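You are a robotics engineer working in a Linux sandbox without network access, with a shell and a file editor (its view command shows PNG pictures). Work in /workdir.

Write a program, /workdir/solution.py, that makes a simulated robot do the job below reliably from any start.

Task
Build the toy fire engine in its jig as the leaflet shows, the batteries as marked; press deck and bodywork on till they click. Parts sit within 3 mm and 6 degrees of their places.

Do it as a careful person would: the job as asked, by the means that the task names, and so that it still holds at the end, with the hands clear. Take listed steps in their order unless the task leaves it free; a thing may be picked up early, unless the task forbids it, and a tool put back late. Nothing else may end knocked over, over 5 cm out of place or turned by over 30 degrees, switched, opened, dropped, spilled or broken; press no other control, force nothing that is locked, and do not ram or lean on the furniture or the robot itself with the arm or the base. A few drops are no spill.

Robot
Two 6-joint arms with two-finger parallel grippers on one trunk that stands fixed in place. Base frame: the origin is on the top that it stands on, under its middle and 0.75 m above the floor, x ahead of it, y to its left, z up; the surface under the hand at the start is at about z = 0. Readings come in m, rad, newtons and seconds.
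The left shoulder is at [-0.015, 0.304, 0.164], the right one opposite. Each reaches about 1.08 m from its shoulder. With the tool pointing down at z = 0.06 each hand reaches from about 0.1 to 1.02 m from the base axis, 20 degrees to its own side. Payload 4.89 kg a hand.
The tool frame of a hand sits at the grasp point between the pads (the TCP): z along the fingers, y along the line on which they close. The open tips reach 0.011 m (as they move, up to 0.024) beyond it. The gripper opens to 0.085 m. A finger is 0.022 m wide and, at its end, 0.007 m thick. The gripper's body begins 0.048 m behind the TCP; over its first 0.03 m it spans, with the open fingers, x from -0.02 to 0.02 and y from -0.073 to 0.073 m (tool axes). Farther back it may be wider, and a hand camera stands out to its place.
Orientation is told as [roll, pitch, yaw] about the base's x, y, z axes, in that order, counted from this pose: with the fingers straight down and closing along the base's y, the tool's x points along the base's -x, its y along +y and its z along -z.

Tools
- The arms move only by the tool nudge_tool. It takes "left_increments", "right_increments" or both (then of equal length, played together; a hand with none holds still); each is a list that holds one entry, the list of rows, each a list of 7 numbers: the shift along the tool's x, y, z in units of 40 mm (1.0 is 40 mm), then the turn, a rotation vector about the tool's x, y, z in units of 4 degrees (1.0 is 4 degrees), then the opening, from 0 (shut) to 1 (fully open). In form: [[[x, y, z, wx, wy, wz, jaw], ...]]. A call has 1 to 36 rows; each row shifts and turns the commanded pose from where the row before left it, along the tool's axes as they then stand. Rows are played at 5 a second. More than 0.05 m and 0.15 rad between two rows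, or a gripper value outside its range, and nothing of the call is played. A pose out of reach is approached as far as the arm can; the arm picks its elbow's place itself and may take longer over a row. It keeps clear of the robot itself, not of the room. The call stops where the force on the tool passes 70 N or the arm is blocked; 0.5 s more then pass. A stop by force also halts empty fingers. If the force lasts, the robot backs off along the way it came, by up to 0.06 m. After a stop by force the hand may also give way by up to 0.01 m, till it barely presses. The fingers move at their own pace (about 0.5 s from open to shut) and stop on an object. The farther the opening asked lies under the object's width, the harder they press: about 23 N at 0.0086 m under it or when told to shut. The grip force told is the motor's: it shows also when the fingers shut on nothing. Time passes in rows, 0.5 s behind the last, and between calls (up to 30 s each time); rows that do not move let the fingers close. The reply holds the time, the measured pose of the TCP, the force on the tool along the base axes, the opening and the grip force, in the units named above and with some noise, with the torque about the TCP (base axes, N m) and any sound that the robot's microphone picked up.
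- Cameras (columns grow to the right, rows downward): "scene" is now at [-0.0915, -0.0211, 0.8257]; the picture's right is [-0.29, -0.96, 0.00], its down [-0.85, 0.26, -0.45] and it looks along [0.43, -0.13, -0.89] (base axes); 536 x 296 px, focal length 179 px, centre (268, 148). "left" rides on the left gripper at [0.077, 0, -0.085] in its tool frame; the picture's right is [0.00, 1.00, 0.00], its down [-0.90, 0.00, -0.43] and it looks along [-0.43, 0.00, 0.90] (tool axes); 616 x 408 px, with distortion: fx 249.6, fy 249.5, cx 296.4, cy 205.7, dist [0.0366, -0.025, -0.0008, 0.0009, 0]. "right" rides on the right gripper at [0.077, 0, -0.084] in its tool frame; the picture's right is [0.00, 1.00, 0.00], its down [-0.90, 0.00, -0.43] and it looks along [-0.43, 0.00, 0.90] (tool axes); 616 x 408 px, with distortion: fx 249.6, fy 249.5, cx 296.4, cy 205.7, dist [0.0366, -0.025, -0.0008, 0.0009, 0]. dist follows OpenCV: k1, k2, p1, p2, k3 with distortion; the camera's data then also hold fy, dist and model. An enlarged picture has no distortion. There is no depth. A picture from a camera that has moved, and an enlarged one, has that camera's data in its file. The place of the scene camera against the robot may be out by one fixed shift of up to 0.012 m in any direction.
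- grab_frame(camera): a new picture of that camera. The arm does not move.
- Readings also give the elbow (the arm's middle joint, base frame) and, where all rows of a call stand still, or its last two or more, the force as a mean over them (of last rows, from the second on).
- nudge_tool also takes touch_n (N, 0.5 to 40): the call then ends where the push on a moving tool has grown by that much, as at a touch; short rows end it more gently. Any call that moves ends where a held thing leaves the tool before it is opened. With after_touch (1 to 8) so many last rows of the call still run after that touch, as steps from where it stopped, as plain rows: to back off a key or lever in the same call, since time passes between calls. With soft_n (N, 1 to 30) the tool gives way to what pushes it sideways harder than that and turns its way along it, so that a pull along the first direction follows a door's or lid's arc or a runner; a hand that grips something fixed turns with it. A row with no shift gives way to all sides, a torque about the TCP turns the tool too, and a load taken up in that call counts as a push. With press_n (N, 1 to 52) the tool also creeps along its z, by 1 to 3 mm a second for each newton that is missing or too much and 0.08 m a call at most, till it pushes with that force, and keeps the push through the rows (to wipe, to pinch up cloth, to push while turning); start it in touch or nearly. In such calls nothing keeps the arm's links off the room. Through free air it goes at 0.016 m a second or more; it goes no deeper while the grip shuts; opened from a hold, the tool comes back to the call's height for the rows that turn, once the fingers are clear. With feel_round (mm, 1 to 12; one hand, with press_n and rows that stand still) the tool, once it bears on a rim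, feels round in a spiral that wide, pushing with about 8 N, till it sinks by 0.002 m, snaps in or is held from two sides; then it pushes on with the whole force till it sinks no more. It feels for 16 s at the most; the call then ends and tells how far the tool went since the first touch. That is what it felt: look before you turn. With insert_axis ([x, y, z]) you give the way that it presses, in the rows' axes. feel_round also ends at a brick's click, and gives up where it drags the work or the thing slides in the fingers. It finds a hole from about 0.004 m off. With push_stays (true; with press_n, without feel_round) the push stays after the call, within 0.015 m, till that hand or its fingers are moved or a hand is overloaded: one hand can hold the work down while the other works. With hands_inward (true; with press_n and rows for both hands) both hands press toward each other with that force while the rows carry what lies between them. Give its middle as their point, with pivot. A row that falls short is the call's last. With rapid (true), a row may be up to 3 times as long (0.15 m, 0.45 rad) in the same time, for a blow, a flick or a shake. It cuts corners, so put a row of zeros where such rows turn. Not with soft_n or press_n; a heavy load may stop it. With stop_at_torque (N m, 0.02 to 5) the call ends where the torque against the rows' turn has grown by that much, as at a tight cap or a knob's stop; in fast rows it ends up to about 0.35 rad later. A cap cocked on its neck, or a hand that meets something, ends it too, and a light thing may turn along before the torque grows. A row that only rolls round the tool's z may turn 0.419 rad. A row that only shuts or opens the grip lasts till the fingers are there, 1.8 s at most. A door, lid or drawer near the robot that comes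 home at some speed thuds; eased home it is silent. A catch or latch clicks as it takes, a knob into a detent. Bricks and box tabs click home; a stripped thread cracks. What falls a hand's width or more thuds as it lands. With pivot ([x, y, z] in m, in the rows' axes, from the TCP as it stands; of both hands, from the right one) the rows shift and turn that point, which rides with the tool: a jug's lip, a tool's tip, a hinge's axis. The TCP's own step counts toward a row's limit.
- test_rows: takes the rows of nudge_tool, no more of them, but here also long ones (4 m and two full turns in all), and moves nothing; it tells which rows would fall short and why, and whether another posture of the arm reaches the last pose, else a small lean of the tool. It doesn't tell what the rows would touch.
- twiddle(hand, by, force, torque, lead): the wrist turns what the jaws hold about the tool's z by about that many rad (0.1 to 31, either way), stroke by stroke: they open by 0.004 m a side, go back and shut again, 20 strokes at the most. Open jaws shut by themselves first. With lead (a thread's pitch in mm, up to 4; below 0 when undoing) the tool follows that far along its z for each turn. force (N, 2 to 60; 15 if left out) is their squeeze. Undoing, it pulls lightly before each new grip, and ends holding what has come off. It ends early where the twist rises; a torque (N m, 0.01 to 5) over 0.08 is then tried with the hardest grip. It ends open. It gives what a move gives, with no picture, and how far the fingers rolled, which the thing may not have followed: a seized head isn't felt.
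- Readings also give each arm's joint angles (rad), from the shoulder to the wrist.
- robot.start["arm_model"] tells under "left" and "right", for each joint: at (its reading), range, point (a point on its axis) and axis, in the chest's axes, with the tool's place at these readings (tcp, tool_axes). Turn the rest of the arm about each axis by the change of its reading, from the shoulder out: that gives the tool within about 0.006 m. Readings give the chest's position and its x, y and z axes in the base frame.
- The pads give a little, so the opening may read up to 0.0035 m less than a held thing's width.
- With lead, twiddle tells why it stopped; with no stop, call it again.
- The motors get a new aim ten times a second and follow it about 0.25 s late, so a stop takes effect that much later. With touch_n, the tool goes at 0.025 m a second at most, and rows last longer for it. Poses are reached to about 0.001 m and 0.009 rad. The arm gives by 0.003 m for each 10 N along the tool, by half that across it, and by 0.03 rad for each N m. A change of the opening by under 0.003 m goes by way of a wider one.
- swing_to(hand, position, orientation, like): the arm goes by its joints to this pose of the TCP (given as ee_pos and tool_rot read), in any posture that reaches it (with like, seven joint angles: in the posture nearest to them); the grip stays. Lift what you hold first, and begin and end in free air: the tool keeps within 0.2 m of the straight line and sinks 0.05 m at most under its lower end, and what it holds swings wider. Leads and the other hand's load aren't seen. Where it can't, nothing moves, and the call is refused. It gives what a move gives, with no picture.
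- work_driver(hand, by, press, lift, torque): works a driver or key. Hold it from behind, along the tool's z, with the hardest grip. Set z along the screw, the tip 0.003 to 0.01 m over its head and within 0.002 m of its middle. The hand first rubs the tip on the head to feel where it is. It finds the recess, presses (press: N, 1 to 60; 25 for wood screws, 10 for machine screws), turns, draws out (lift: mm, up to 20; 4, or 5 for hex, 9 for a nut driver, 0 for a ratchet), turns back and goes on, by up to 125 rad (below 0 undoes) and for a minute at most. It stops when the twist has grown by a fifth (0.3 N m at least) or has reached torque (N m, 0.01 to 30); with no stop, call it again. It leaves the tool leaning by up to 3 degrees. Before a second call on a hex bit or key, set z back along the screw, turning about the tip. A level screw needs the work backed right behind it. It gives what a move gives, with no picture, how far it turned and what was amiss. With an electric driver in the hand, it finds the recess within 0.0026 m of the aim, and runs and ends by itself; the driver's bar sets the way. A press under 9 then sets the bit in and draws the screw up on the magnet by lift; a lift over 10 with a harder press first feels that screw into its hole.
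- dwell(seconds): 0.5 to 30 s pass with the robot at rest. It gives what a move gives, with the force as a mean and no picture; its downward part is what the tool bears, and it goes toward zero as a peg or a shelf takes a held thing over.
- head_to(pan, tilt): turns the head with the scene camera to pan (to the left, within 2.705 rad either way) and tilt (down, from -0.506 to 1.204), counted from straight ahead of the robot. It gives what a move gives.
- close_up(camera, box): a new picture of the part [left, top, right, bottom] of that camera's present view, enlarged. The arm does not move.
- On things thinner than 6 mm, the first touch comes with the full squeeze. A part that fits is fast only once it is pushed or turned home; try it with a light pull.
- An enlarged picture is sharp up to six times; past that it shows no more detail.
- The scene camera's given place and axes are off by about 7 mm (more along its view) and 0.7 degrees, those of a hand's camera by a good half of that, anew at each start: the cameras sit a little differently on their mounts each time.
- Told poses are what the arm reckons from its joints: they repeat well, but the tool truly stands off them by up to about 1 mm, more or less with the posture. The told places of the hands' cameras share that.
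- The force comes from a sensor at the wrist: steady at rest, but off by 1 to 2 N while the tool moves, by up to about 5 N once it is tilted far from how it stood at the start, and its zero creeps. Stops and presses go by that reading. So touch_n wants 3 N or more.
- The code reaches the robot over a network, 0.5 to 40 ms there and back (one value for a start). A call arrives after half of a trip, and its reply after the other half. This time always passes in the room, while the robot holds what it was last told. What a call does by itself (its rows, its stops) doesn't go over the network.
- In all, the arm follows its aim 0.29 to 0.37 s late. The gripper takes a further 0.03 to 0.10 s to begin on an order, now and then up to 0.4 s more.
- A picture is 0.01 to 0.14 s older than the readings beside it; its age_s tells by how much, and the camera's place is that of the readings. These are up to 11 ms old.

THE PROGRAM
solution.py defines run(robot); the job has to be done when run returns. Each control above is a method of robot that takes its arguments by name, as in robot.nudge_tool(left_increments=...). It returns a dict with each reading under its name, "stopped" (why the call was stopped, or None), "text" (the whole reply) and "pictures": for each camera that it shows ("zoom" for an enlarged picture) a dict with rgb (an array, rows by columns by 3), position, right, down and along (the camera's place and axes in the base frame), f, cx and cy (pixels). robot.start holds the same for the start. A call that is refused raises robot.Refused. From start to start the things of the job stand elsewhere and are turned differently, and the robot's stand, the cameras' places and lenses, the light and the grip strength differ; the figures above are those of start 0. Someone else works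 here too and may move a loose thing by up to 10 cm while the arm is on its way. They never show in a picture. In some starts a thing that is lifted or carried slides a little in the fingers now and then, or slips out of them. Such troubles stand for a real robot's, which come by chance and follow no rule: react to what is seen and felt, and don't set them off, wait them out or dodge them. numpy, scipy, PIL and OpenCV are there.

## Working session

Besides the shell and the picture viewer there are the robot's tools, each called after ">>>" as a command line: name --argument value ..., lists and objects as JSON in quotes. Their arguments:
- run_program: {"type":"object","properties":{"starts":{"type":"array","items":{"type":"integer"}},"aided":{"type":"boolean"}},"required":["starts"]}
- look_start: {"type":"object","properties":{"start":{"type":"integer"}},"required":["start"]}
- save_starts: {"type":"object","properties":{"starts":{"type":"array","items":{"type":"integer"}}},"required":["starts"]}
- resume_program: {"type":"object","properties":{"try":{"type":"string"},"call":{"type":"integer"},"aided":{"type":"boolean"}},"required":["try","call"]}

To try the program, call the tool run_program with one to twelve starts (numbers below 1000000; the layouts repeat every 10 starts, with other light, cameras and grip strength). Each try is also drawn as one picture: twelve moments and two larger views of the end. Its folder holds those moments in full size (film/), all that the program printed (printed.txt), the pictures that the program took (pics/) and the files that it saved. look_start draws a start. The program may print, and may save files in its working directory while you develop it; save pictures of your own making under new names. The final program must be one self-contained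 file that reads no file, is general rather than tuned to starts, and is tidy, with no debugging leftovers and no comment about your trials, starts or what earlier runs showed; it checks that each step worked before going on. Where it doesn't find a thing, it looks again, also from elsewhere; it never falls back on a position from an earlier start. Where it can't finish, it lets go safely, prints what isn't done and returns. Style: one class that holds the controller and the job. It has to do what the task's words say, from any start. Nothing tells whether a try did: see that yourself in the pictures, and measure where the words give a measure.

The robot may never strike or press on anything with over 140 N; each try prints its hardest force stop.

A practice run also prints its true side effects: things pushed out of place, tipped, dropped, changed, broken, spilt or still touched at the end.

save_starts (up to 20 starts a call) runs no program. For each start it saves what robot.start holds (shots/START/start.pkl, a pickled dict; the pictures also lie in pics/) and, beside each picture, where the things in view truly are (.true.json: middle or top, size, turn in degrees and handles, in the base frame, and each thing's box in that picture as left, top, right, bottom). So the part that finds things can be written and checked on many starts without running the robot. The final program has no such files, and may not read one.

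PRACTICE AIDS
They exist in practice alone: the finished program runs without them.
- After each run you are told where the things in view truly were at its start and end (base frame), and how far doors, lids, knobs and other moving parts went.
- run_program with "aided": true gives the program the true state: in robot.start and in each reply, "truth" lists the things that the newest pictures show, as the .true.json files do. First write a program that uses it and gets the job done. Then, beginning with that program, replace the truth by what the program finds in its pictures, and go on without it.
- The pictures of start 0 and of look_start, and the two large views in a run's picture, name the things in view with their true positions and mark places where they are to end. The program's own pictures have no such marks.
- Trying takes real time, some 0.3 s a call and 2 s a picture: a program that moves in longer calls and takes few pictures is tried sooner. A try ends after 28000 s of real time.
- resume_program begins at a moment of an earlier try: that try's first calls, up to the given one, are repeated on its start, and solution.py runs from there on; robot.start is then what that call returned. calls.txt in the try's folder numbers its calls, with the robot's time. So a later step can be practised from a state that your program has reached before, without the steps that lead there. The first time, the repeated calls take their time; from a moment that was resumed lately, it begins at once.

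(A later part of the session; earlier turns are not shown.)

```bash
cd /workdir; cat src/e_arm.py
```

```text
# ---------------------------------------------------------------- the robot's build

SIDE = dict(left=1, right=-1)
DOWN = pose(turn=(0, PI, 0))
CAMERA = pose((.0767, 0, -.085), (0, -.445, 0)) @ flat(yaw=PI / 2)
JAW, RELEASE = 85, 5     # the full opening, and by how much more than its width a part is let go (mm)
PAD = 4                  # how far behind the fingertips a part is held (mm)
SHORT = 1.2 * MM         # how far above its place a part may be let go
LIMB = .062              # the room that the arm's links need round their middle lines
WELL_CLEAR = .015        # the room that the hand likes to have on its way
STROKE = shape((BLACK, [block(-11, 11, -50, 50, 0, 25)]))       # what the fingertips pass through as they move


def other(hand):
    return 'left' if hand == 'right' else 'right'


def base_of(hand):
    return np.array([.06, .42 * SIDE[hand], 0])


def fingertip(width):
    """How far (mm) the tips reach beyond the TCP at this opening (mm)."""
    return np.sqrt(57 ** 2 - (width / 2 - 5.5) ** 2) - 32.6


@lru_cache(None)
def gripper(width):
    """The hand in its tool frame, at an opening in whole mm."""
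    tip, half = fingertip(width), width / 2

    def slab(x, *outline):
        return np.array([(s * x, y, z) for s in (1, -1) for y, z in outline], float)

    finger = [block(-11, 11, half, half + 7.5, tip - 37.5, tip),
              slab(8, (half + 7, tip - 5), (half + 14.5, tip - 11), (half + 14.5, tip - 45), (half + 7, tip - 45)),
              slab(14, (half + 4, tip - 40), (half + 16, tip - 38), (half + 32, tip - 52), (half + 31, tip - 64),
                   (73, -80), (66, -95), (30, -85)),
              slab(20, (half + 1, tip - 47), (half + 8, tip - 41), (half + 14, tip - 48), (19, -84), (6, -80))]
    body = [block(-20, 20, -22, 22, -78, -52), lathe(0, 0, [(38, -145), (38, -90), (30, -62)], sides=12),
            lathe(0, 0, [(45, -300), (45, -145)], sides=12)]
    return shape((BLACK, [half for solid in finger for half in mirrored(solid, y=True)] + body),
                 (DARK, [block(38, 100, -25, 25, -125, -95)]))


def under_tips(width):
    """What the fingertips have come down on, in the tool frame, at this opening (mm)."""
    tip = fingertip(width)
    return shape((GREY, mirrored(block(-11, 11, width / 2, width / 2 + 7.5, tip, tip + 9), y=True)))


def grips(width, tips, xs=(0,), ys=(0,), yaws=(0,), lean=50, cost=0.):
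    """Ways to hold a part, the best first, as the tool's pose in its frame. The fingertips come down to the
    height tips (mm), and the hand may lean (degrees)."""
    def hold(x, y, yaw, tilt):
        pads = flat(x * MM, y * MM, (tips + PAD * np.cos(tilt) + 11 * abs(np.sin(tilt))) * MM, yaw)
        return pads @ pose(turn=(0, tilt, 0)) @ DOWN @ flat(z=(PAD - fingertip(width)) * MM)

    return [Record(width=width, lean=abs(tilt), hold=hold(x, y, *np.radians([yaw + flip, tilt])),
                   cost=cost + .4 * rank + (tilt / 10) ** 2 * .35 + .4 * bool(tilt))
            for rank, x in enumerate(xs) for y in ys for yaw in yaws for flip in (0, 180)
            for tilt in range(-lean, lean + 1, 10)]


# The grips that leave the fingers room where the part is put on.
GRIPS = dict(
    chassis=grips(56, 1.5, xs=(8, 28, -32, 46, -55)), axle=grips(14, 32.5, ys=(36, -36), lean=0),
    battery=grips(14, 4.3, xs=(0, 3, -3), lean=30), gearbox=grips(25.6, 8, xs=(-5, -25, 8)),
    deck=grips(56, 3, xs=(5, 28, 50)),
    reel=grips(26, 1.5, yaws=(90,)), seat=grips(40, 1.5) + grips(22, 1.5, yaws=(90,), cost=1),
    tank=grips(56, 20, xs=(0, 25, -20)), cab=grips(56, 26),
    turntable=grips(38, 1.5) + grips(38, 1.5, yaws=(45, 90, 135), cost=.4),
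    lightbar=grips(14, 1.5, yaws=(90,)) + grips(44, 1.5, cost=.3), ladder=grips(26, 1.5, xs=(-40, -64, -15, 10)))

# Further ones, to fetch a part out of a tight spot.
SPARE_GRIPS = dict(
    chassis=grips(56, 1.5, xs=(75, -80, 115, -115), cost=3),
    axle=grips(43.4, 15, ys=(36, -36), yaws=(90,), lean=0, cost=1) + grips(11.2, 17, yaws=(90,), lean=0, cost=2),
    battery=grips(14, 5.3, xs=(16, -16), lean=30, cost=1) + grips(50, 3, yaws=(90,), lean=30, cost=2),
    gearbox=grips(25.6, 13, xs=(-5, -45), cost=1) + grips(19.6, 10, xs=(45,), cost=2),
    deck=grips(56, 11, xs=(5, -35, 50, -75, 85, -115, 115), cost=2), reel=grips(26, 10, cost=1),
    seat=grips(40, 7, cost=1) + grips(7, 20, xs=(-7.5,), yaws=(90,), cost=2),
    tank=grips(56, 34, xs=(0, 30, -30, 58, -58), cost=1), cab=grips(62, 30, yaws=(90,), cost=1) + grips(56, 42, cost=1),
    turntable=grips(38, 7, yaws=(0, 45, 90, 135), cost=1), lightbar=grips(14, 7, ys=(0, 14, -14), yaws=(90,), cost=1),
    ladder=grips(26, 5, xs=(-10, 30, -70, 70), cost=2))


def pinches(width, across, *centres, depths=(6, 1, -3), yaws=(0,)):
    """Ways to hold a part between two faces from any side: the pads close along that axis of it, and the tips
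    reach so deep beyond one of these points (mm)."""
    axis = dict(x=flat(yaw=PI / 2), y=flat(), z=pose(turn=(PI / 2, 0, 0)))[across]
    return [Record(width=width, cost=4 + .7 * rank, hold=flat(*np.multiply(centre, MM), np.radians(yaw)) @ axis
                   @ pose(turn=(0, angle, 0)) @ flat(yaw=flip) @ flat(z=(depth - fingertip(width)) * MM))
            for centre in centres for yaw in yaws for angle in np.arange(36) * PI / 18 for flip in (0, PI)
            for rank, depth in enumerate(depths)]


# Those for a part that has fallen over, or that lies out of reach of the others.
PINCHES = dict(
    chassis=pinches(56, 'y', (120, 0, 4), (-120, 0, 4)) + pinches(8.8, 'z', (10, 26, 4.4), (10, -26, 4.4), depths=(5,)),
    axle=(pinches(43.4, 'x', (0, 36, 21.7), (0, -36, 21.7), depths=(6,))
          + pinches(14, 'y', (0, 36, 21.7), (0, -36, 21.7), depths=(-11,))),
    battery=pinches(14, 'y', (0, 0, 7)),
    gearbox=(pinches(25.6, 'y', (-48, 0, 10)) + pinches(19.6, 'y', (48, 0, 10))
             + pinches(21.4, 'z', (0, 5, 10.7), (0, -5, 10.7), depths=(4, 0))),
    deck=pinches(56, 'y', (115, 0, 10), (-115, 0, 10)) + pinches(21, 'z', (0, 18, 10.5), (0, -18, 10.5), depths=(4,)),
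    reel=pinches(26, 'y', (0, 0, 9.8)), seat=pinches(40, 'y', (-2, 0, 10)) + pinches(22, 'x', (0, 0, 9)),
    tank=pinches(56, 'y', (50, 0, 22), (-50, 0, 22)) + pinches(44, 'z', (0, 16, 22), (0, -16, 22), depths=(4,)),
    cab=pinches(56, 'y', (0, 0, 26), depths=(-6,)) + pinches(62, 'x', (0, 0, 22), depths=(-6,)),
    turntable=pinches(38, 'y', (0, 0, 7), yaws=range(0, 180, 20)),
    lightbar=pinches(44, 'y', (0, 0, 7), depths=(3, 0, -2)) + pinches(14, 'x', (0, 0, 7)),
    ladder=pinches(26, 'y', (-72, 0, 6), (72, 0, 6)) + pinches(12, 'z', (-45, 9, 6), (-45, -9, 6), depths=(4, 1)))


def above_mat(tool, *widths):
    return all(moved(tool, gripper(round(width)).corners)[:, 2].min() > .7 * MM for width in widths)


def least_tilt(body, hold, width):
    """A part's pose on the mat, as nearly upright as the hand that holds it so can put it; None if it cannot."""
    axis, lean = np.cross(hold[:3, 2], (0, 0, -1)) + 1e-9, np.arccos(np.clip(-hold[2, 2], -1, 1))
    for steepest in np.radians([70, 60, 50, 40]):
        lie = pose(turn=axis / norm(axis) * max(lean - steepest, 0))
        corner = body.corners[np.argmin(moved(lie, body.corners)[:, 2])]
        lie = shifted(lie, corner * (1, 1, 0) - moved(lie, corner))
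        if above_mat(lie @ hold, width, width + RELEASE):
            return lie
    return None


def column(radius, z0, z1, x=0, y=0):
    return lathe(x, y, [(radius, z0), (radius, z1)], sides=16)


MAST = shape((DARK, [column(54, 0, 100, -5), block(-70, 30, -40, 40, 100, 800)]))
WALL = shape((GREY, [block(730, 800, -1500, 1500, 0, 1500)]))      # the hands never work beyond the bench's back
MAST_AXIS = np.array([[(-.02, 0, 0)], [(-.02, 0, .8)]])
FOOT = shape((DARK, [column(76, 0, 25), column(63, 25, 230)]))
FOOT_ROOM = shape((DARK, [lathe(0, 0, [(78, 0), (104, 47), (108, 80), (108, 110), (63, 230)])]))   # to be kept free
SHOULDER = shape((DARK, [column(62, 0, 210)]))
UPPER_ARM, FOREARM = (shape((GREY, [column(radius, -radius, length + radius)]))
                      for radius, length in ((62, 425), (50, 392)))


def posture(hand, tools):
    """How the arm stands for each of these tool poses, with its elbow up."""
    top = base_of(hand) + (0, 0, .164)
    wrist = tools[:, :3, 3] - .242 * tools[:, :3, 2] - top
    radius = norm(wrist[:, :2], axis=1)
    heading = np.arctan2(wrist[:, 1], wrist[:, 0]) + SIDE[hand] * np.arcsin(np.minimum(.134 / radius, 1))
    ahead = np.column_stack([np.cos(heading), np.sin(heading), 0 * heading])
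    across = np.cross((0, 0, 1), ahead)
    link = np.cross(tools[:, :3, 2], across)
    link /= norm(link, axis=1)[:, None]
    out, up = ((wrist - .1 * link) * ahead).sum(1), (wrist - .1 * link)[:, 2]
    span = np.hypot(out, up)
    lift = np.arctan2(up, out) + np.arccos(np.clip((.425 ** 2 - .392 ** 2 + span ** 2) / (.85 * span), -1, 1))
    elbow = top + .425 * (np.cos(lift)[:, None] * ahead + np.outer(np.sin(lift), (0, 0, 1)))
    inward = -.138 * SIDE[hand] * across
    return Record(heading=heading, radius=radius, span=span, lift=lift, top=top, inward=inward, elbow=elbow,
                  wrist=top + out[:, None] * ahead + np.outer(up, (0, 0, 1)),
                  roll=np.arctan2(-(link * tools[:, :3, 1]).sum(1), -(link * tools[:, :3, 0]).sum(1)))


def to_segment(points, a, b):
    """Distances from the points (n x k x 3) to one segment for each n."""
    a, b = np.broadcast_arrays(a, b)
    way, points = (b - a)[:, None], points - a[:, None]
    along = np.clip((points * way).sum(-1) / (way * way).sum(-1), 0, 1)
    return norm(points - along[..., None] * way, axis=-1)


def arm_allows(hand, tools, width=None):
    """Whether the arm reaches all the poses and, with the hand so far open (mm), stays off the robot itself."""
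    tools = np.array(tools)
    arm = posture(hand, tools)
    if not ((arm.radius > .16) & (arm.span > .155) & (arm.span < .8) & (arm.lift < 3.1)
            & (np.abs(arm.roll) < 2.98) & (np.abs(arm.heading) < 2.9)).all():
        return False
    if width is None:
        return True
    shoulder, points = arm.top + arm.inward, gripper(round(width)).outline[::7]
    own, mast = [(base_of(hand)[None], arm.top), (arm.top, shoulder), (shoulder, arm.elbow + arm.inward)], MAST_AXIS
    tests = [(points, .09, own), (points, .091, [mast]), (CAMERA[None, :3, 3], .1, [(arm.elbow, arm.wrist)])]
    return all(to_segment(swept(tools, points).reshape(len(tools), -1, 3), *link).min() > room
               for points, room, links in tests for link in links)


def shoulder_gap(hand, tools, load):
    """The least room between the points of the hand's load (tool frame) and its own shoulder and upper arm."""
    arm, points = posture(hand, np.array(tools)), swept(tools, load[::3]).reshape(len(tools), -1, 3)
    axis = arm.inward / norm(arm.inward[0])
    beyond = ((points - arm.top) * axis[:, None]).sum(-1) - .178
    beside = to_segment(points, arm.top, arm.top + axis) - .07
    return min(np.hypot(np.maximum(beyond, 0), np.maximum(beside, 0)).min(),
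               to_segment(points, arm.top + arm.inward, arm.elbow + arm.inward).min() - LIMB)


def limbs_clear(hand, tools, scene):
    """Whether the arm's links and the rim of its shoulder stay off the bench and the scene at these tool poses."""
    tools = np.array(tools)
    arm = posture(hand, tools)
    chain = [arm.top + 1.15 * arm.inward, arm.elbow + arm.inward, arm.elbow, arm.wrist, arm.wrist + arm.inward,
             tools[:, :3, 3] - .242 * tools[:, :3, 2]]
    points = np.concatenate([np.linspace(a, b, 7).reshape(-1, 3) for a, b in zip(chain, chain[1:])])
    rim = np.concatenate([arm.top + 1.42 * arm.inward + np.cross(arm.inward, (0, 0, .326 * np.sin(angle)))
                          - (0, 0, .045 * np.cos(angle)) for angle in np.linspace(-1.2, 1.2, 9)])
    return points[:, 2].min() > LIMB and gap(points, scene, LIMB) >= LIMB and gap(rim, scene, .02) >= .02


def laid_along(a, b):
    """A pose at a whose z axis points at b."""
    way = (b - a) / norm(b - a)
    axis = np.cross((0, 0, 1), way) + 1e-9
    return pose(a, axis / norm(axis) * np.arccos(way[2]))


def arm_scene(hand, tool, width):
    """The whole arm as a scene of (shape, pose)."""
    arm = posture(hand, tool[None])
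    inward, elbow = arm.inward[0], arm.elbow[0]
    return [(FOOT, pose(base_of(hand))), (SHOULDER, laid_along(arm.top, arm.top + inward)),
            (UPPER_ARM, laid_along(arm.top + inward, elbow + inward)), (FOREARM, laid_along(elbow, arm.wrist[0])),
            (gripper(round(width)), tool)]


def aside(hand, bearing):
    """A pose for the idle hand, high up and so far round its base to the outer side."""
    return pose(base_of(hand)) @ flat(yaw=bearing * SIDE[hand]) @ flat(.42, 0, .36) @ DOWN


def viewpoint(target, distance, yaw, slant=0., toward=0.):
    """The tool's pose whose camera looks at the target, its sight slanted from the vertical to the heading toward."""
    tilt = pose(turn=(slant * np.sin(toward), -slant * np.cos(toward), 0))
    return pose(target) @ tilt @ flat(z=distance, yaw=yaw + PI / 2) @ pose(turn=(PI, 0, 0)) @ inv(CAMERA)


# ---------------------------------------------------------------- paths (lists of tool poses, one for each row)

def line(a, b, step=.04, turn=.13):
    """The poses after a, up to b."""
    count = int(max(norm((b - a)[:3, 3]) / step, norm(turn_of(inv(a) @ b)) / turn)) + 1
    return [between(a, b, (k + 1) / count) for k in range(count)]


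def leg(a, b):
    return line(a, b, .03) if norm(a - b) > 1e-4 else []


def raised(tool, height):
    return shifted(tool, (0, 0, height))


def backed(tool, height):
    """The tool drawn up by this height, in the plane of its pads."""
    way = (0, 0, 1) - tool[2, 1] * tool[:3, 1]
    return shifted(tool, way * height / max(way[2], .5))


def off_feet(points):
    """The level shift that takes these points out from under the room round the arms' feet."""
    away = np.concatenate([(points - base_of(hand)) * (1, 1, 0) for hand in SIDE])
    nearest = away[np.argmin(norm(away, axis=1))]
    return nearest * max((FOOT_ROOM.high[0] + 4 * MM) / norm(nearest) - 1, 0)


def swing(hand, a, b, radius):
    """From a to b, straight where that keeps the radius from the arm's base, and never rolling through its stop."""
    base, arm = base_of(hand), posture(hand, np.array([a, b]))
    ends = np.array([a[:3, 3], b[:3, 3]]) - base
    bearing, far = np.arctan2(ends[:, 1], ends[:, 0]), norm(ends[:, :2], axis=1)
    yaw = arm.heading + arm.roll + wrap(np.array([yaw_of(a), yaw_of(b)]) - arm.heading - arm.roll)
    tilts = [flat(yaw=-turn) @ shifted(end, -end[:3, 3]) for turn, end in zip(yaw, (a, b))]
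    u = np.linspace(0, 1, 400)
    arc = min(abs(bearing[1] - bearing[0]), 2.8) / PI
    chord = np.sinc(arc) / ((1 - u) * np.sinc((1 - u) * arc) / far[0] + u * np.sinc(u * arc) / far[1])
    angle = np.interp(u, (0, 1), bearing)
    xy = np.maximum(chord, radius)[:, None] * np.column_stack([np.cos(angle), np.sin(angle)])
    bend = turn_of(inv(tilts[0]) @ tilts[1])
    effort = np.maximum(np.hypot(norm(np.diff(xy, axis=0), axis=1), (ends[1, 2] - ends[0, 2]) / 399) / .044,
                        (abs(yaw[1] - yaw[0]) + norm(bend)) / 399 / .135)
    effort = np.concatenate([[0], np.cumsum(effort + 1e-9)])
    path = [flat(np.interp(v, u, xy[:, 0]) + base[0], np.interp(v, u, xy[:, 1]) + base[1],
                 np.interp(v, (0, 1), ends[:, 2]), np.interp(v, (0, 1), yaw)) @ tilts[0] @ pose(turn=bend * v)
            for v in np.interp(np.linspace(0, effort[-1], int(effort[-1]) + 2), effort, u)]
    return leg(a, path[0]) + path[1:] + leg(path[-1], b)


def swept(tools, points):
    tools = np.array(tools)
    return (points @ tools[:, :3, :3].transpose(0, 2, 1) + tools[:, None, :3, 3]).reshape(-1, 3)


def shaft_gap(tool, width, height, scene):
    """The room round the hand as it comes down to this pose from that height above it."""
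    points = gripper(round(width)).outline
    least = gap(moved(tool, points), scene, 6 * MM)
    return least and gap(swept([backed(tool, z) for z in np.arange(0, height, .008) + .008], points), scene, least)


def route(hand, start, goal, scene, width, load=STROKE.outline, sag=0.):
    """A path up, over and down that keeps the hand, so far open (mm), and the points of its load (tool frame),
    which may sag so far, well clear of the scene, or else as clear as can be; None if there is none."""
    points = np.concatenate([gripper(round(width)).outline, load, load - sag * goal[2, :3]])
    below = max(tool[2, 3] - moved(tool, points)[:, 2].min() for tool in (start, goal))
    path, widest = None, 3 * MM
    for height in (.07, .1, .135, .2):
        a, b = (raised(tool, max(height + below - tool[2, 3], 0)) for tool in (start, goal))
        for radius, front in ((0, 0), (.27, 0), (.33, 0), (0, .23), (.39, 0), (.33, .23)):
            c, d = (shifted(tool, (max(front - tool[0, 3], 0) * (front and abs(tool[1, 3]) < .3), 0, 0))
                    for tool in (a, b))
            up, over, down = leg(start, a), leg(a, c) + swing(hand, c, d, radius) + leg(d, b), leg(b, goal)
            checked = up[1:] + over + down
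            if not (arm_allows(hand, checked, width) and limbs_clear(hand, checked, scene)):
                continue
            tools = [between(q, p, third / 3) for p, q in zip([a, *over], over) for third in range(3)]
            room = min(gap(swept(tools, points), scene, WELL_CLEAR), shoulder_gap(hand, checked, load))
            if room > widest:
                path, widest = up + up[-1:] + over + (over[-1:] + down if down else []), room + MM
            if widest >= WELL_CLEAR:
                return path
    return path
```

```bash
cd /workdir; cat src/f_job.py
```

```text
def loose_part(kind, place, sure=False):
    """A part that is not yet put on. sure: its front is told from its back; barred lists the (hand, tool pose)
    with which it could not be taken."""
    return Record(kind=kind, pose=place, sure=sure, barred=[])


def fallen_over(part):
    return part.pose[2, 2] < .8


def take_of(plan):
    """The tool's pose at which a plan grips its part."""
    return plan.part.pose @ plan.alike @ plan.hold


def sway_of(kind):
    """How far a long part may tip in the fingers (rad)."""
    return .2 * (np.ptp(SHAPES[kind].corners[:, 0]) > .1)


def sags_of(kind):
    """How far a part may come to hang below where it is meant to, by sliding and tipping in the fingers: at the
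    worst, and where there is no room to allow for that."""
    tipped = sway_of(kind) * np.ptp(SHAPES[kind].corners[:, 0]) / 2
    return sorted({14 * MM + share * tipped for share in (1.5, .7)}, reverse=True)


def load_of(plan):
    """The outline of a plan's part in the frame of the tool that holds it."""
    return moved(inv(plan.hold), SHAPES[plan.part.kind].outline)


# ---------------------------------------------------------------- the controller and the job

class FireEngineBuilder:
    """Finds the jig and the parts with the hand cameras and puts the parts on in the leaflet's order."""

    def __init__(self, robot):
        self.robot, self.now = robot, robot.start
        self.lens = robot.start.get('pictures')
        self.aim = {hand: self.tool(hand) for hand in SIDE}     # the pose asked for
        self.jaw = {hand: JAW for hand in SIDE}                 # the opening asked for (mm)
        self.snaps = self.pops = 0                              # joints heard to click home, and to come apart
        self.clicked = set()                                    # the parts that have clicked under a push
        self.mount = {}                                         # each calibrated camera's error on its mount
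        self.active = None                                      # the hand that is not parked
        self.jig = None
        self.built = {'jig': Record(kind='jig', pose=flat())}   # poses in the jig's frame
        self.loose = []                                         # parts on the bench, poses in the base frame
        self.fixed = shape((GREY, [block(530, 800, -1500, 1500, 0, 270)]))      # all else on the bench
        self.vacant = np.zeros(BENCH_CELLS, bool)               # the cells seen to be free of that
        self.bumps = []                                         # what the fingers met on their way to this part
        self.plus_forward = {}                                  # how the battery bays are marked
        self.step = STEPS[0]

    # ------------------------------------------------------------ moving

    def call(self, name, **arguments):
        reply = getattr(self.robot, name)(**arguments)
        if 'left_ee_pos' in reply:
            self.now = reply
        heard = ' '.join(told for told in reply['text'].splitlines() if told.startswith('heard'))
        self.snaps += heard.count('snap')
        self.pops += heard.count('pop')
        return reply

    def tool(self, hand):
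        roll, pitch, yaw = self.now[hand + '_tool_rot']
        return flat(*self.now[hand + '_ee_pos'], yaw) @ pose(turn=(0, pitch, 0)) @ pose(turn=(roll, 0, 0)) @ DOWN

    def width(self, hand):
        return self.now[hand + '_grip_width'] / MM

    def rows(self, hand, path):
        steps = [inv(a) @ b for a, b in zip([self.aim[hand], *path], path)]
        return [[*map(float, (*s[:3, 3] / .04, *turn_of(s) / np.radians(4))), self.jaw[hand] / JAW] for s in steps]

    def play(self, hand, path, still=0, **options):
        """Runs a path and then rests for so many rows; tells why it stopped short, or None."""
        rows, stopped = self.rows(hand, path + path[-1:] * still), None
        for first in range(0, len(rows), 36):
            stopped = stopped or self.call('nudge_tool', **{hand + '_increments': [rows[first:first + 36]]},
                                           **options)['stopped']
        astray = norm((self.tool(hand) - path[-1])[:3, 3]) > (2 if still else 8) * MM
        self.aim[hand] = between(path[-1], self.tool(hand), 1 if stopped or astray else .35 * bool(still))
        return stopped

    def move(self, hand, goal, step=.03, **options):
        return self.play(hand, line(self.aim[hand], goal, step), **options)

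    def set_jaw(self, hand, width):
        self.jaw[hand] = float(np.clip(width, 0, JAW))
        self.play(hand, [self.aim[hand]])

    def reaches(self, hand, path):
        """Asks the robot whether the arm can follow the path."""
        every = len(path) // 34 + 1
        try:
            reply = self.call('test_rows', **{hand + '_increments': [self.rows(hand, path[::-every][::-1])]})
        except self.robot.Refused:
            return True
        return not any('fall short' in key for key in reply)

    def travel(self, hand, goal, opening=JAW, still=2):
        """Takes the empty hand to a pose in free air, the other one parked; tells whether it got there. Where it
        meets something, it returns the way it came."""
        self.take_turn(hand)
        start = self.aim[hand]
        path = route(hand, start, goal, self.room(hand), max(opening, self.width(hand)))
        if path is None or not self.reaches(hand, path):
            return False
        self.jaw[hand] = min(opening, JAW)
        stopped = self.play(hand, path, still)
        if stopped:
            back = [start, *path][np.argmin([norm(tool - self.aim[hand]) for tool in path])::-1]
            self.play(hand, line(self.aim[hand], back[0]) + back)
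        return not stopped

    def take_turn(self, hand):
        """Gets the other hand out of the way."""
        idle = other(hand)
        start, goal = self.aim[idle], self.parking(idle)
        if norm(start[:3, 3] - goal[:3, 3]) > .02:
            room = self.bench() + arm_scene(hand, self.tool(hand), JAW)
            high = raised(start, max(goal[2, 3] - start[2, 3], 0))
            self.play(idle, route(idle, start, goal, room, JAW) or line(start, high) + swing(idle, high, goal, .33))
        self.active = hand

    def parking(self, hand):
        """Behind the bench, unless this step leaves the engine in the way of the shoulder as it turns."""
        if self.jig is None:
            return aside(hand, 1.2)
        engine = self.assembly() + [(SHAPES[self.step.kind], self.seat_of(self.step))]
        free = limbs_clear(hand, [aside(hand, bearing) for bearing in np.arange(.3, 2.4, .1)], engine)
        return aside(hand, 2.4 if free else .35)

    def hands_for(self, point):
        """The hands, the one that suits this spot first."""
        return sorted(SIDE, key=lambda hand: abs(base_of(hand)[1] - point[1]) - .5 * (hand == self.active))

    # ------------------------------------------------------------ what stands where

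    def assembly(self, jig=None):
        jig = self.jig if jig is None else jig
        return [] if jig is None else [(SHAPES[part.kind], jig @ part.pose) for part in self.built.values()]

    def things(self, without=None):
        return self.assembly() + [(SHAPES[part.kind], part.pose) for part in self.loose if part is not without]

    def bench(self, without=None):
        return [*self.things(without), *self.bumps, *[(body, flat()) for body in (self.fixed, WALL, MAST)],
                *[(FOOT_ROOM, pose(base_of(hand))) for hand in SIDE]]

    def room(self, hand, without=None):
        """All that this hand has to keep clear of."""
        return self.bench(without) + arm_scene(other(hand), self.parking(other(hand)), JAW)

    def zone(self):
        """The cells of the bench that belong to this job."""
        near = True if self.jig is None else np.abs(BENCH[..., 1] - self.jig[1, 3]) < .62
        return (BENCH[..., 0] < .64) & near

    def lying(self, kind):
        return [part for part in self.loose if part.kind == kind]

    def missing(self, kind):
        """How many parts of a kind are neither put on nor known to lie somewhere."""
        return sum(step.kind == kind and step.name not in self.built for step in STEPS) - len(self.lying(kind))

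    def forget(self, part):
        self.loose = [rest for rest in self.loose if rest is not part]

    def seat_of(self, step, jig=None):
        turn = PI * (step.kind == 'battery' and not self.plus_forward.get(step.name))
        return (self.jig if jig is None else jig) @ self.built[step.on].pose @ step.seat @ flat(yaw=turn)

    def at_turn(self, step):
        """A copy of the builder that sees the bench as it will be when this step comes."""
        later, index = copy(self), STEPS.index(step)
        later.built, later.step = dict(self.built), step
        for earlier in STEPS[:index]:
            later.built.setdefault(earlier.name, Record(kind=earlier.kind, pose=later.seat_of(earlier, flat())))
        later.loose = [part for part in self.loose if any(part.kind == rest.kind for rest in STEPS[index:])]
        return later

    # ------------------------------------------------------------ looking

    def frame(self, hand):
        """A whole picture of the hand's camera, sorted by hues."""
        picture = self.call('grab_frame', camera=hand)['pictures'][hand]
        robot = [link for arm in SIDE for link in arm_scene(arm, self.tool(arm), self.width(arm))] + [(MAST, flat())]
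        return sorted_by_hues(as_view(picture, self.mount.get(hand, flat()), robot))

    def close_up(self, hand, points, border=25 * MM):
        """An enlarged picture of these points and what is round them."""
        whole = self.lens[hand]
        size, mount = np.array(whole['rgb'].shape[1::-1]), self.mount.get(hand, flat())
        lens = Record(camera=self.tool(hand) @ CAMERA @ mount, f=whole['f'], centre=(whole['cx'], whole['cy']))
        pixels = np.clip(project(lens, points), 0, size)
        margin = border * lens.f / norm(points.mean(0) - lens.camera[:3, 3])
        half = size / 2 * np.clip(((np.ptp(pixels, axis=0) + 2 * margin) / size).max(), 1 / 6, .98)
        middle = np.clip((pixels.min(0) + pixels.max(0)) / 2, half, size - half)
        picture = self.call('close_up', camera=hand, box=[*map(float, (*middle - half, *middle + half))])
        return as_view(picture['pictures']['zoom'], mount, [(gripper(round(self.width(hand))), self.tool(hand))])

    def take_stand(self, hand, goal):
        """Takes the open hand to a viewpoint if it has room there; tells whether it got there."""
        return (arm_allows(hand, [goal], JAW + 20)
                and gap(moved(goal, gripper(JAW).outline), self.room(hand), WELL_CLEAR) >= WELL_CLEAR
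                and (self.jig is None or self.calibrate(hand)) and self.travel(hand, goal))

    def overlook(self, x, y, height=.47):
        """A picture from above a spot, by the hand at work if it can get there; [] if neither can."""
        for hand, slant in itertools.product(self.hands_for((x, y)), (0, .3, -.3, -.6)):
            toward = np.arctan2(y - base_of(hand)[1], x - base_of(hand)[0])
            if self.take_stand(hand, viewpoint((x, y, 0), height, 0, slant, toward)):
                return [self.frame(hand)]
        return []

    def look_round(self, points, count):
        """Enlarged pictures of these points from up to so many sides."""
        middle, views, sides = (points.min(0) + points.max(0)) / 2, [], []
        distance = max(.2, .9 * np.ptp(points, axis=0).max())
        for hand in self.hands_for(middle):
            goals = [(toward, far, viewpoint(middle, distance + far, yaw_of(self.aim[hand]) + turn, .4, toward))
                     for far in (0, .08, .2) for turn in (0, 1.5, -1.5, PI) for toward in np.arange(8) * PI / 4]
            while goals and len(views) < count:
                goals.sort(key=lambda entry: -norm(entry[2] - self.aim[hand]) - 20 * entry[1])
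                toward, _, goal = goals.pop()
                if all(abs(wrap(toward - side)) > 1.5 for side in sides) and self.take_stand(hand, goal):
                    views.append(self.close_up(hand, points))
                    sides.append(toward)
            if len(views) > 1:
                break
        return views

    def identify(self, views, kind, count):
        """The poses of up to count things of a kind that lie as they were laid out, besides the known ones."""
        body, known, zone = SHAPES[kind], self.things(), self.zone()
        hints = [(score * share_in_sight(view, body, place), place, view) for view in views
                 for score, place in candidates(view, kind, known, zone)]
        tried, found, chosen = [], [], []
        for score, place, view in sorted(hints, key=lambda hint: -hint[0]):
            if len(tried) < 2 + 3 * count and sum(norm(place[:2, 3] - xy) < .025 for xy in tried) < 2:
                tried.append(place[:2, 3])
                place, quality = recognise(view, kind, place, known)
                found.append((score + 2 * quality, quality, place))
        for _, quality, place in sorted(found, key=lambda entry: -entry[0]):
            if quality > .3 and all(norm(place[:2, 3] - taken[:2, 3]) > .022 for taken in chosen):
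                chosen.append(place)
        return chosen[:count]

    def search_for(self, kind, views, hints=()):
        """Finds one more part of a kind, however it lies, or near one of these poses; tells whether it did."""
        body, known = SHAPES[kind], self.things()
        tall = [(Record(solids=[solid for solid in self.fixed.solids if solid.corners[:, 2].max() > .1]), flat())]
        views = [masked(view, tall) for view in views]
        zone = self.zone() & (mat_in(views) | footprint(known)) & ~footprint(tall)
        guesses = [*locate(views, kind, known, zone), *hints]
        guesses = [settle(views, kind, place, known, (3, 2, 1)) for place in guesses]
        guesses += [(place, 1.) for place in self.identify(views, kind, 1)]
        guesses = [place for place, _ in sorted(guesses, key=lambda guess: -guess[1])]
        for _ in range(2):
            if not guesses:
                break
            spot = middle_of(body, guesses[0])
            here = [norm(middle_of(body, place) - spot) < .04 for place in guesses]
            self.loose.append(loose_part(kind, guesses[0]))
            close = self.look_round(moved(guesses[0], body.corners), 3)
            self.loose.pop()
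            closer = locate([sorted_by_hues(view) for view in close], kind, known, norm(BENCH - spot[:2], axis=2) < .04)
            place, quality = best_fit(close, kind, [*itertools.compress(guesses, here), *closer], known)
            if quality > .3:
                self.loose.append(loose_part(kind, tidied(kind, place), sure=True))
                return True
            guesses = [place for place, tried in zip(guesses, here) if not tried]
        return False

    def find_jig(self):
        for y in (-.3, .2, -.7, -.05, .5, -.5):
            for place in self.identify(self.overlook(.33, y), 'jig', 2):
                self.jig = place
                if self.calibrate(min(SIDE, key=lambda hand: norm(base_of(hand) - place[:3, 3]))):
                    return True
                self.jig = None
        return False

    def calibrate(self, hand):
        """Finds the camera's error on its mount from the jig, seen from several sides; the first hand also fixes
        the jig's place and tells its front from its back."""
        if hand in self.mount:
            return True
        body, middle, first = joined(self.assembly(flat())), self.jig[:3, 3], not self.mount
        toward, seen, lead = np.arctan2(*(middle - base_of(hand))[1::-1]), [], 0
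        for shift, yaw, lean in ((.1, 0, 0), (-.1, 0, 0), (0, 0, .45), (0, 1.45, 0), (0, -1.45, 0)):
            goals = [viewpoint(middle + (0, shift, 0), distance, yaw, slant + lean, toward)
                     for distance, slant in ((.28, 0), (.3, -.25), (.3, .3), (.36, .55), (.45, .75), (.55, .85))]
            if not any(arm_allows(hand, [goal], JAW) and self.travel(hand, goal, still=3) for goal in goals):
                continue
            view = self.close_up(hand, moved(self.jig, body.corners))
            fits = [fit([view], body, search(view, body, self.jig @ flat(yaw=turn), (.018, .018, 0, 0, 0, .04)),
                        (.01, .01, .01, .02, .02, .03), pixels=(2, 1, .5)) for turn in (0, PI)[:1 + first]]
            place, quality = fits[0]
            if quality > (.42 if first else .33) and abs(place[2, 3]) < 25 * MM:
                seen.append((view.told, inv(view.told) @ place))
                lead += quality - fits[-1][1]
                self.jig = flat(*place[:2, 3], 0, yaw_of(place)) if first else self.jig
            elif first and not seen and lean:
                return False
        if len(seen) < 2:
            return False
        self.mount[hand], jig = solve_mount(seen, self.jig, .1 if first else .001)
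        self.jig = jig @ flat(yaw=PI * (lead < 0)) if first else self.jig
        return True

    def sweep(self, x, shift):
        """Pictures of the whole bench from above."""
        ys = self.jig[1, 3] + shift + np.linspace(-.48, .48, 5)
        return [view for y in (ys if self.active == 'right' else ys[::-1]) for view in self.overlook(x, y)]

    def survey(self):
        """Finds all parts that are still to be put on, and what else stands on the bench."""
        self.loose, self.bumps, views = [], [], []
        for x, shift in ((.38, 0), (.25, .08)):
            views += self.sweep(x, shift)
            for kind in filter(self.missing, list(LOOKS)[1:]):
                self.loose += [loose_part(kind, place) for place in self.identify(views, kind, self.missing(kind))]
            self.fixed, self.vacant = fixtures(views, self.things(), self.zone())
            if not any(map(self.missing, LOOKS)):
                return
        for kind in LOOKS:
            all(self.search_for(kind, views) for _ in range(self.missing(kind)))
        self.fixed, self.vacant = fixtures(views, self.things(), self.zone())

    def find_again(self, part):
        """Looks for a part round where it was last, and then all over the bench."""
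        self.forget(part)
        x, y, _ = middle_of(SHAPES[part.kind], part.pose)
        views = [view for dx, dy in ((0, -.1), (-.09, 0), (0, .1)) for view in self.overlook(x + dx, y + dy, .38)]
        if (views and self.search_for(part.kind, views, [part.pose])
                or self.search_for(part.kind, views + self.sweep(.33, 0))):
            if norm((self.loose[-1].pose - part.pose)[:3, 3]) < 3 * MM:
                self.loose[-1].barred = part.barred
            else:
                self.bumps = []

    # ------------------------------------------------------------ planning

    def takes(self, part, choice):
        """Those of these grips with which an arm reaches the part as it lies."""
        top, found = moved(part.pose, SHAPES[part.kind].corners)[:, 2].max(), []
        for hand, (alike, cost), grip in itertools.product(SIDE, ALIKE.get(part.kind, [(flat(), 0)]), choice):
            take = part.pose @ alike @ grip.hold
            if (take[2, 2] > -.32 or abs(take[2, 1]) > .75 or not above_mat(take, grip.width)
                    or any(hand == used and norm(take - tool) < .1 for used, tool in part.barred)):
                continue
            rise = max(.07, top + .025) - moved(take, gripper(round(grip.width)).corners)[:, 2].min()
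            if arm_allows(hand, [take, backed(take, rise)]):
                cost += (grip.cost + 1.5 * (hand != self.active) + 1.5 * (hand not in self.mount)
                         + 2 * (1 + take[2, 2]) + 8 * take[2, 1] ** 2)
                found += [Record(part=part, hand=hand, alike=alike, hold=grip.hold, width=grip.width, rise=rise,
                                 opening=grip.width + spare, cost=cost + extra, room=None, lie=flat())
                          for spare, extra in ((16, 0), (7, .6))]
        return found

    def plan(self, takes, goal, entry):
        """The best of these grips for taking the part to the goal, or None."""
        choice, best, dead_ends = [], None, []
        for plan in takes:
            put = goal @ plan.lie @ plan.hold
            tools = np.array([take_of(plan), put, raised(put, entry + .03)])
            if plan.room != 0 and arm_allows(plan.hand, tools):
                arm = posture(plan.hand, tools)
                choice.append((plan.cost + .15 * abs(arm.roll[0] - arm.roll[1]) + .1 * np.abs(arm.roll[:2]).sum()
                               + 10 * max(arm.span.max() - .72, 0) + 20 * max(.19 - arm.span.min(), 0)
                               + 4 * (1 + put[2, 2]) ** 2, plan))
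        for cost, plan in sorted(choice, key=lambda entry: entry[0]):
            if best and cost >= best.cost:
                break
            if (plan.hand, id(plan.hold), id(plan.alike)) in dead_ends:
                continue
            plan.room = self.pick_room(plan) if plan.room is None else plan.room
            cost += (6 * MM - plan.room) / (3 * MM)
            if plan.room and not (best and cost >= best.cost):
                whole = Record(**dict(vars(plan), cost=cost, goal=goal @ plan.lie, entry=entry))
                path = self.fits_goal(whole) and self.carry_path(whole, take_of(plan))
                if path:
                    whole.cost += max(WELL_CLEAR - shoulder_gap(plan.hand, path, load_of(plan)), 0) / (3 * MM)
                    best = best if best and best.cost <= whole.cost else whole
                else:
                    dead_ends.append((plan.hand, id(plan.hold), id(plan.alike)))
        return best

    def pick_room(self, plan):
        """The least room that the hand has while it comes down on the part and shuts; 0 where it is too little."""
        take, room = take_of(plan), self.room(plan.hand, plan.part)
        tools = [take, backed(take, plan.rise)]
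        if (not all(arm_allows(plan.hand, tools, width) for width in (plan.opening, plan.width))
                or not limbs_clear(plan.hand, tools, room)
                or shaft_gap(take, plan.opening, .03, [(SHAPES[plan.part.kind], plan.part.pose)]) < 2 * MM):
            return 0
        least = min(shaft_gap(take, plan.opening, plan.rise, room), shaft_gap(take, plan.width, .03, room))
        return least if least > 1.2 * MM else 0

    def fits_goal(self, plan):
        """Whether the hand has room to bring the part down to its goal and to let go."""
        put, room, opening = plan.goal @ plan.hold, self.room(plan.hand, plan.part), plan.width + RELEASE
        return (arm_allows(plan.hand, [put], opening) and limbs_clear(plan.hand, [put], room)
                and shaft_gap(raised(put, SHORT), opening, plan.entry + .03, room) > .4 * MM)

    def carry_path(self, plan, start):
        """The way of the held part from this pose of the tool to above its goal, or None."""
        shift = off_feet(moved(start, load_of(plan)))
        clear = raised(shifted(start, shift), .7 * norm(shift))
        for sag in sags_of(plan.part.kind):
            path = route(plan.hand, clear, raised(plan.goal @ plan.hold, plan.entry + sag),
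                         self.room(plan.hand, plan.part), plan.width, load_of(plan), sag)
            if path:
                return 2 * leg(start, clear) + path
        return None

    def direct_plan(self, part):
        """The best way of the part to its place in the present step, or None."""
        choice = [grip for grip in GRIPS[part.kind] if grip.lean <= 30 and not fallen_over(part)]
        return self.plan(self.takes(part, choice), self.seat_of(self.step), self.step.entry)

    def free_spots(self, part):
        """Poses on bare mat with room all round for the part, those that suit the arm nearest to the jig first."""
        free = self.vacant & self.zone() & (np.abs(BENCH[..., 0] - .28) < .22) & ~footprint(self.bench(part))
        room = cv2.distanceTransform(free.astype(np.uint8), cv2.DIST_L2, 3) * CELL
        base, grid = min(map(base_of, SIDE), key=lambda base: norm(base - self.jig[:3, 3])), BENCH[::8, ::8]
        grid, spots = grid[free[::8, ::8]], []
        for yaw in np.arange(12) * PI / 6:
            outline = moved(flat(yaw=yaw), SHAPES[part.kind].outline[::3])[:, :2]
            least = at_cells(room, grid[:, None] + outline).min(1)
            spots += [(4 * max(abs(norm(xy - base[:2]) - .38) - .07, 0) + norm(xy - part.pose[:2, 3])
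                       + .05 * abs(wrap(yaw - yaw_of(part.pose))) + 20 * max(.03 - margin, 0), flat(*xy, 0, yaw))
                      for xy, margin in zip(grid, least) if margin > .012]
        return [spot for _, spot in sorted(spots, key=lambda entry: entry[0])]

    def relay_plan(self, part, step):
        """A way to set the part down on a spot from which it can go straight to its place in that step, or None.
        One that has fallen over is set down upright, or else so that it tips back toward that."""
        kind, later, tried = part.kind, self.at_turn(step), []
        takes = self.takes(part, PINCHES[kind] + ([] if fallen_over(part) else GRIPS[kind] + SPARE_GRIPS[kind]))
        for plan in takes:
            plan.lie = least_tilt(SHAPES[kind], plan.hold, plan.width)
            plan.cost += np.inf if plan.lie is None else 12 * norm(turn_of(plan.lie))
        takes = sorted((plan for plan in takes if plan.lie is not None), key=lambda plan: plan.cost)
        takes = list(itertools.islice(filter(self.pick_room, takes), 80))
        later.forget(part)
        for spot in self.free_spots(part) if takes else ():
            if len(tried) < 40 and all(norm((spot - old)[:2, 3]) > .07 or norm(spot - old) > 1.2 for old in tried):
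                tried.append(spot)
                plan = later.direct_plan(loose_part(kind, spot)) and self.plan(takes, spot, 0)
                if plan:
                    return plan
        return None
```

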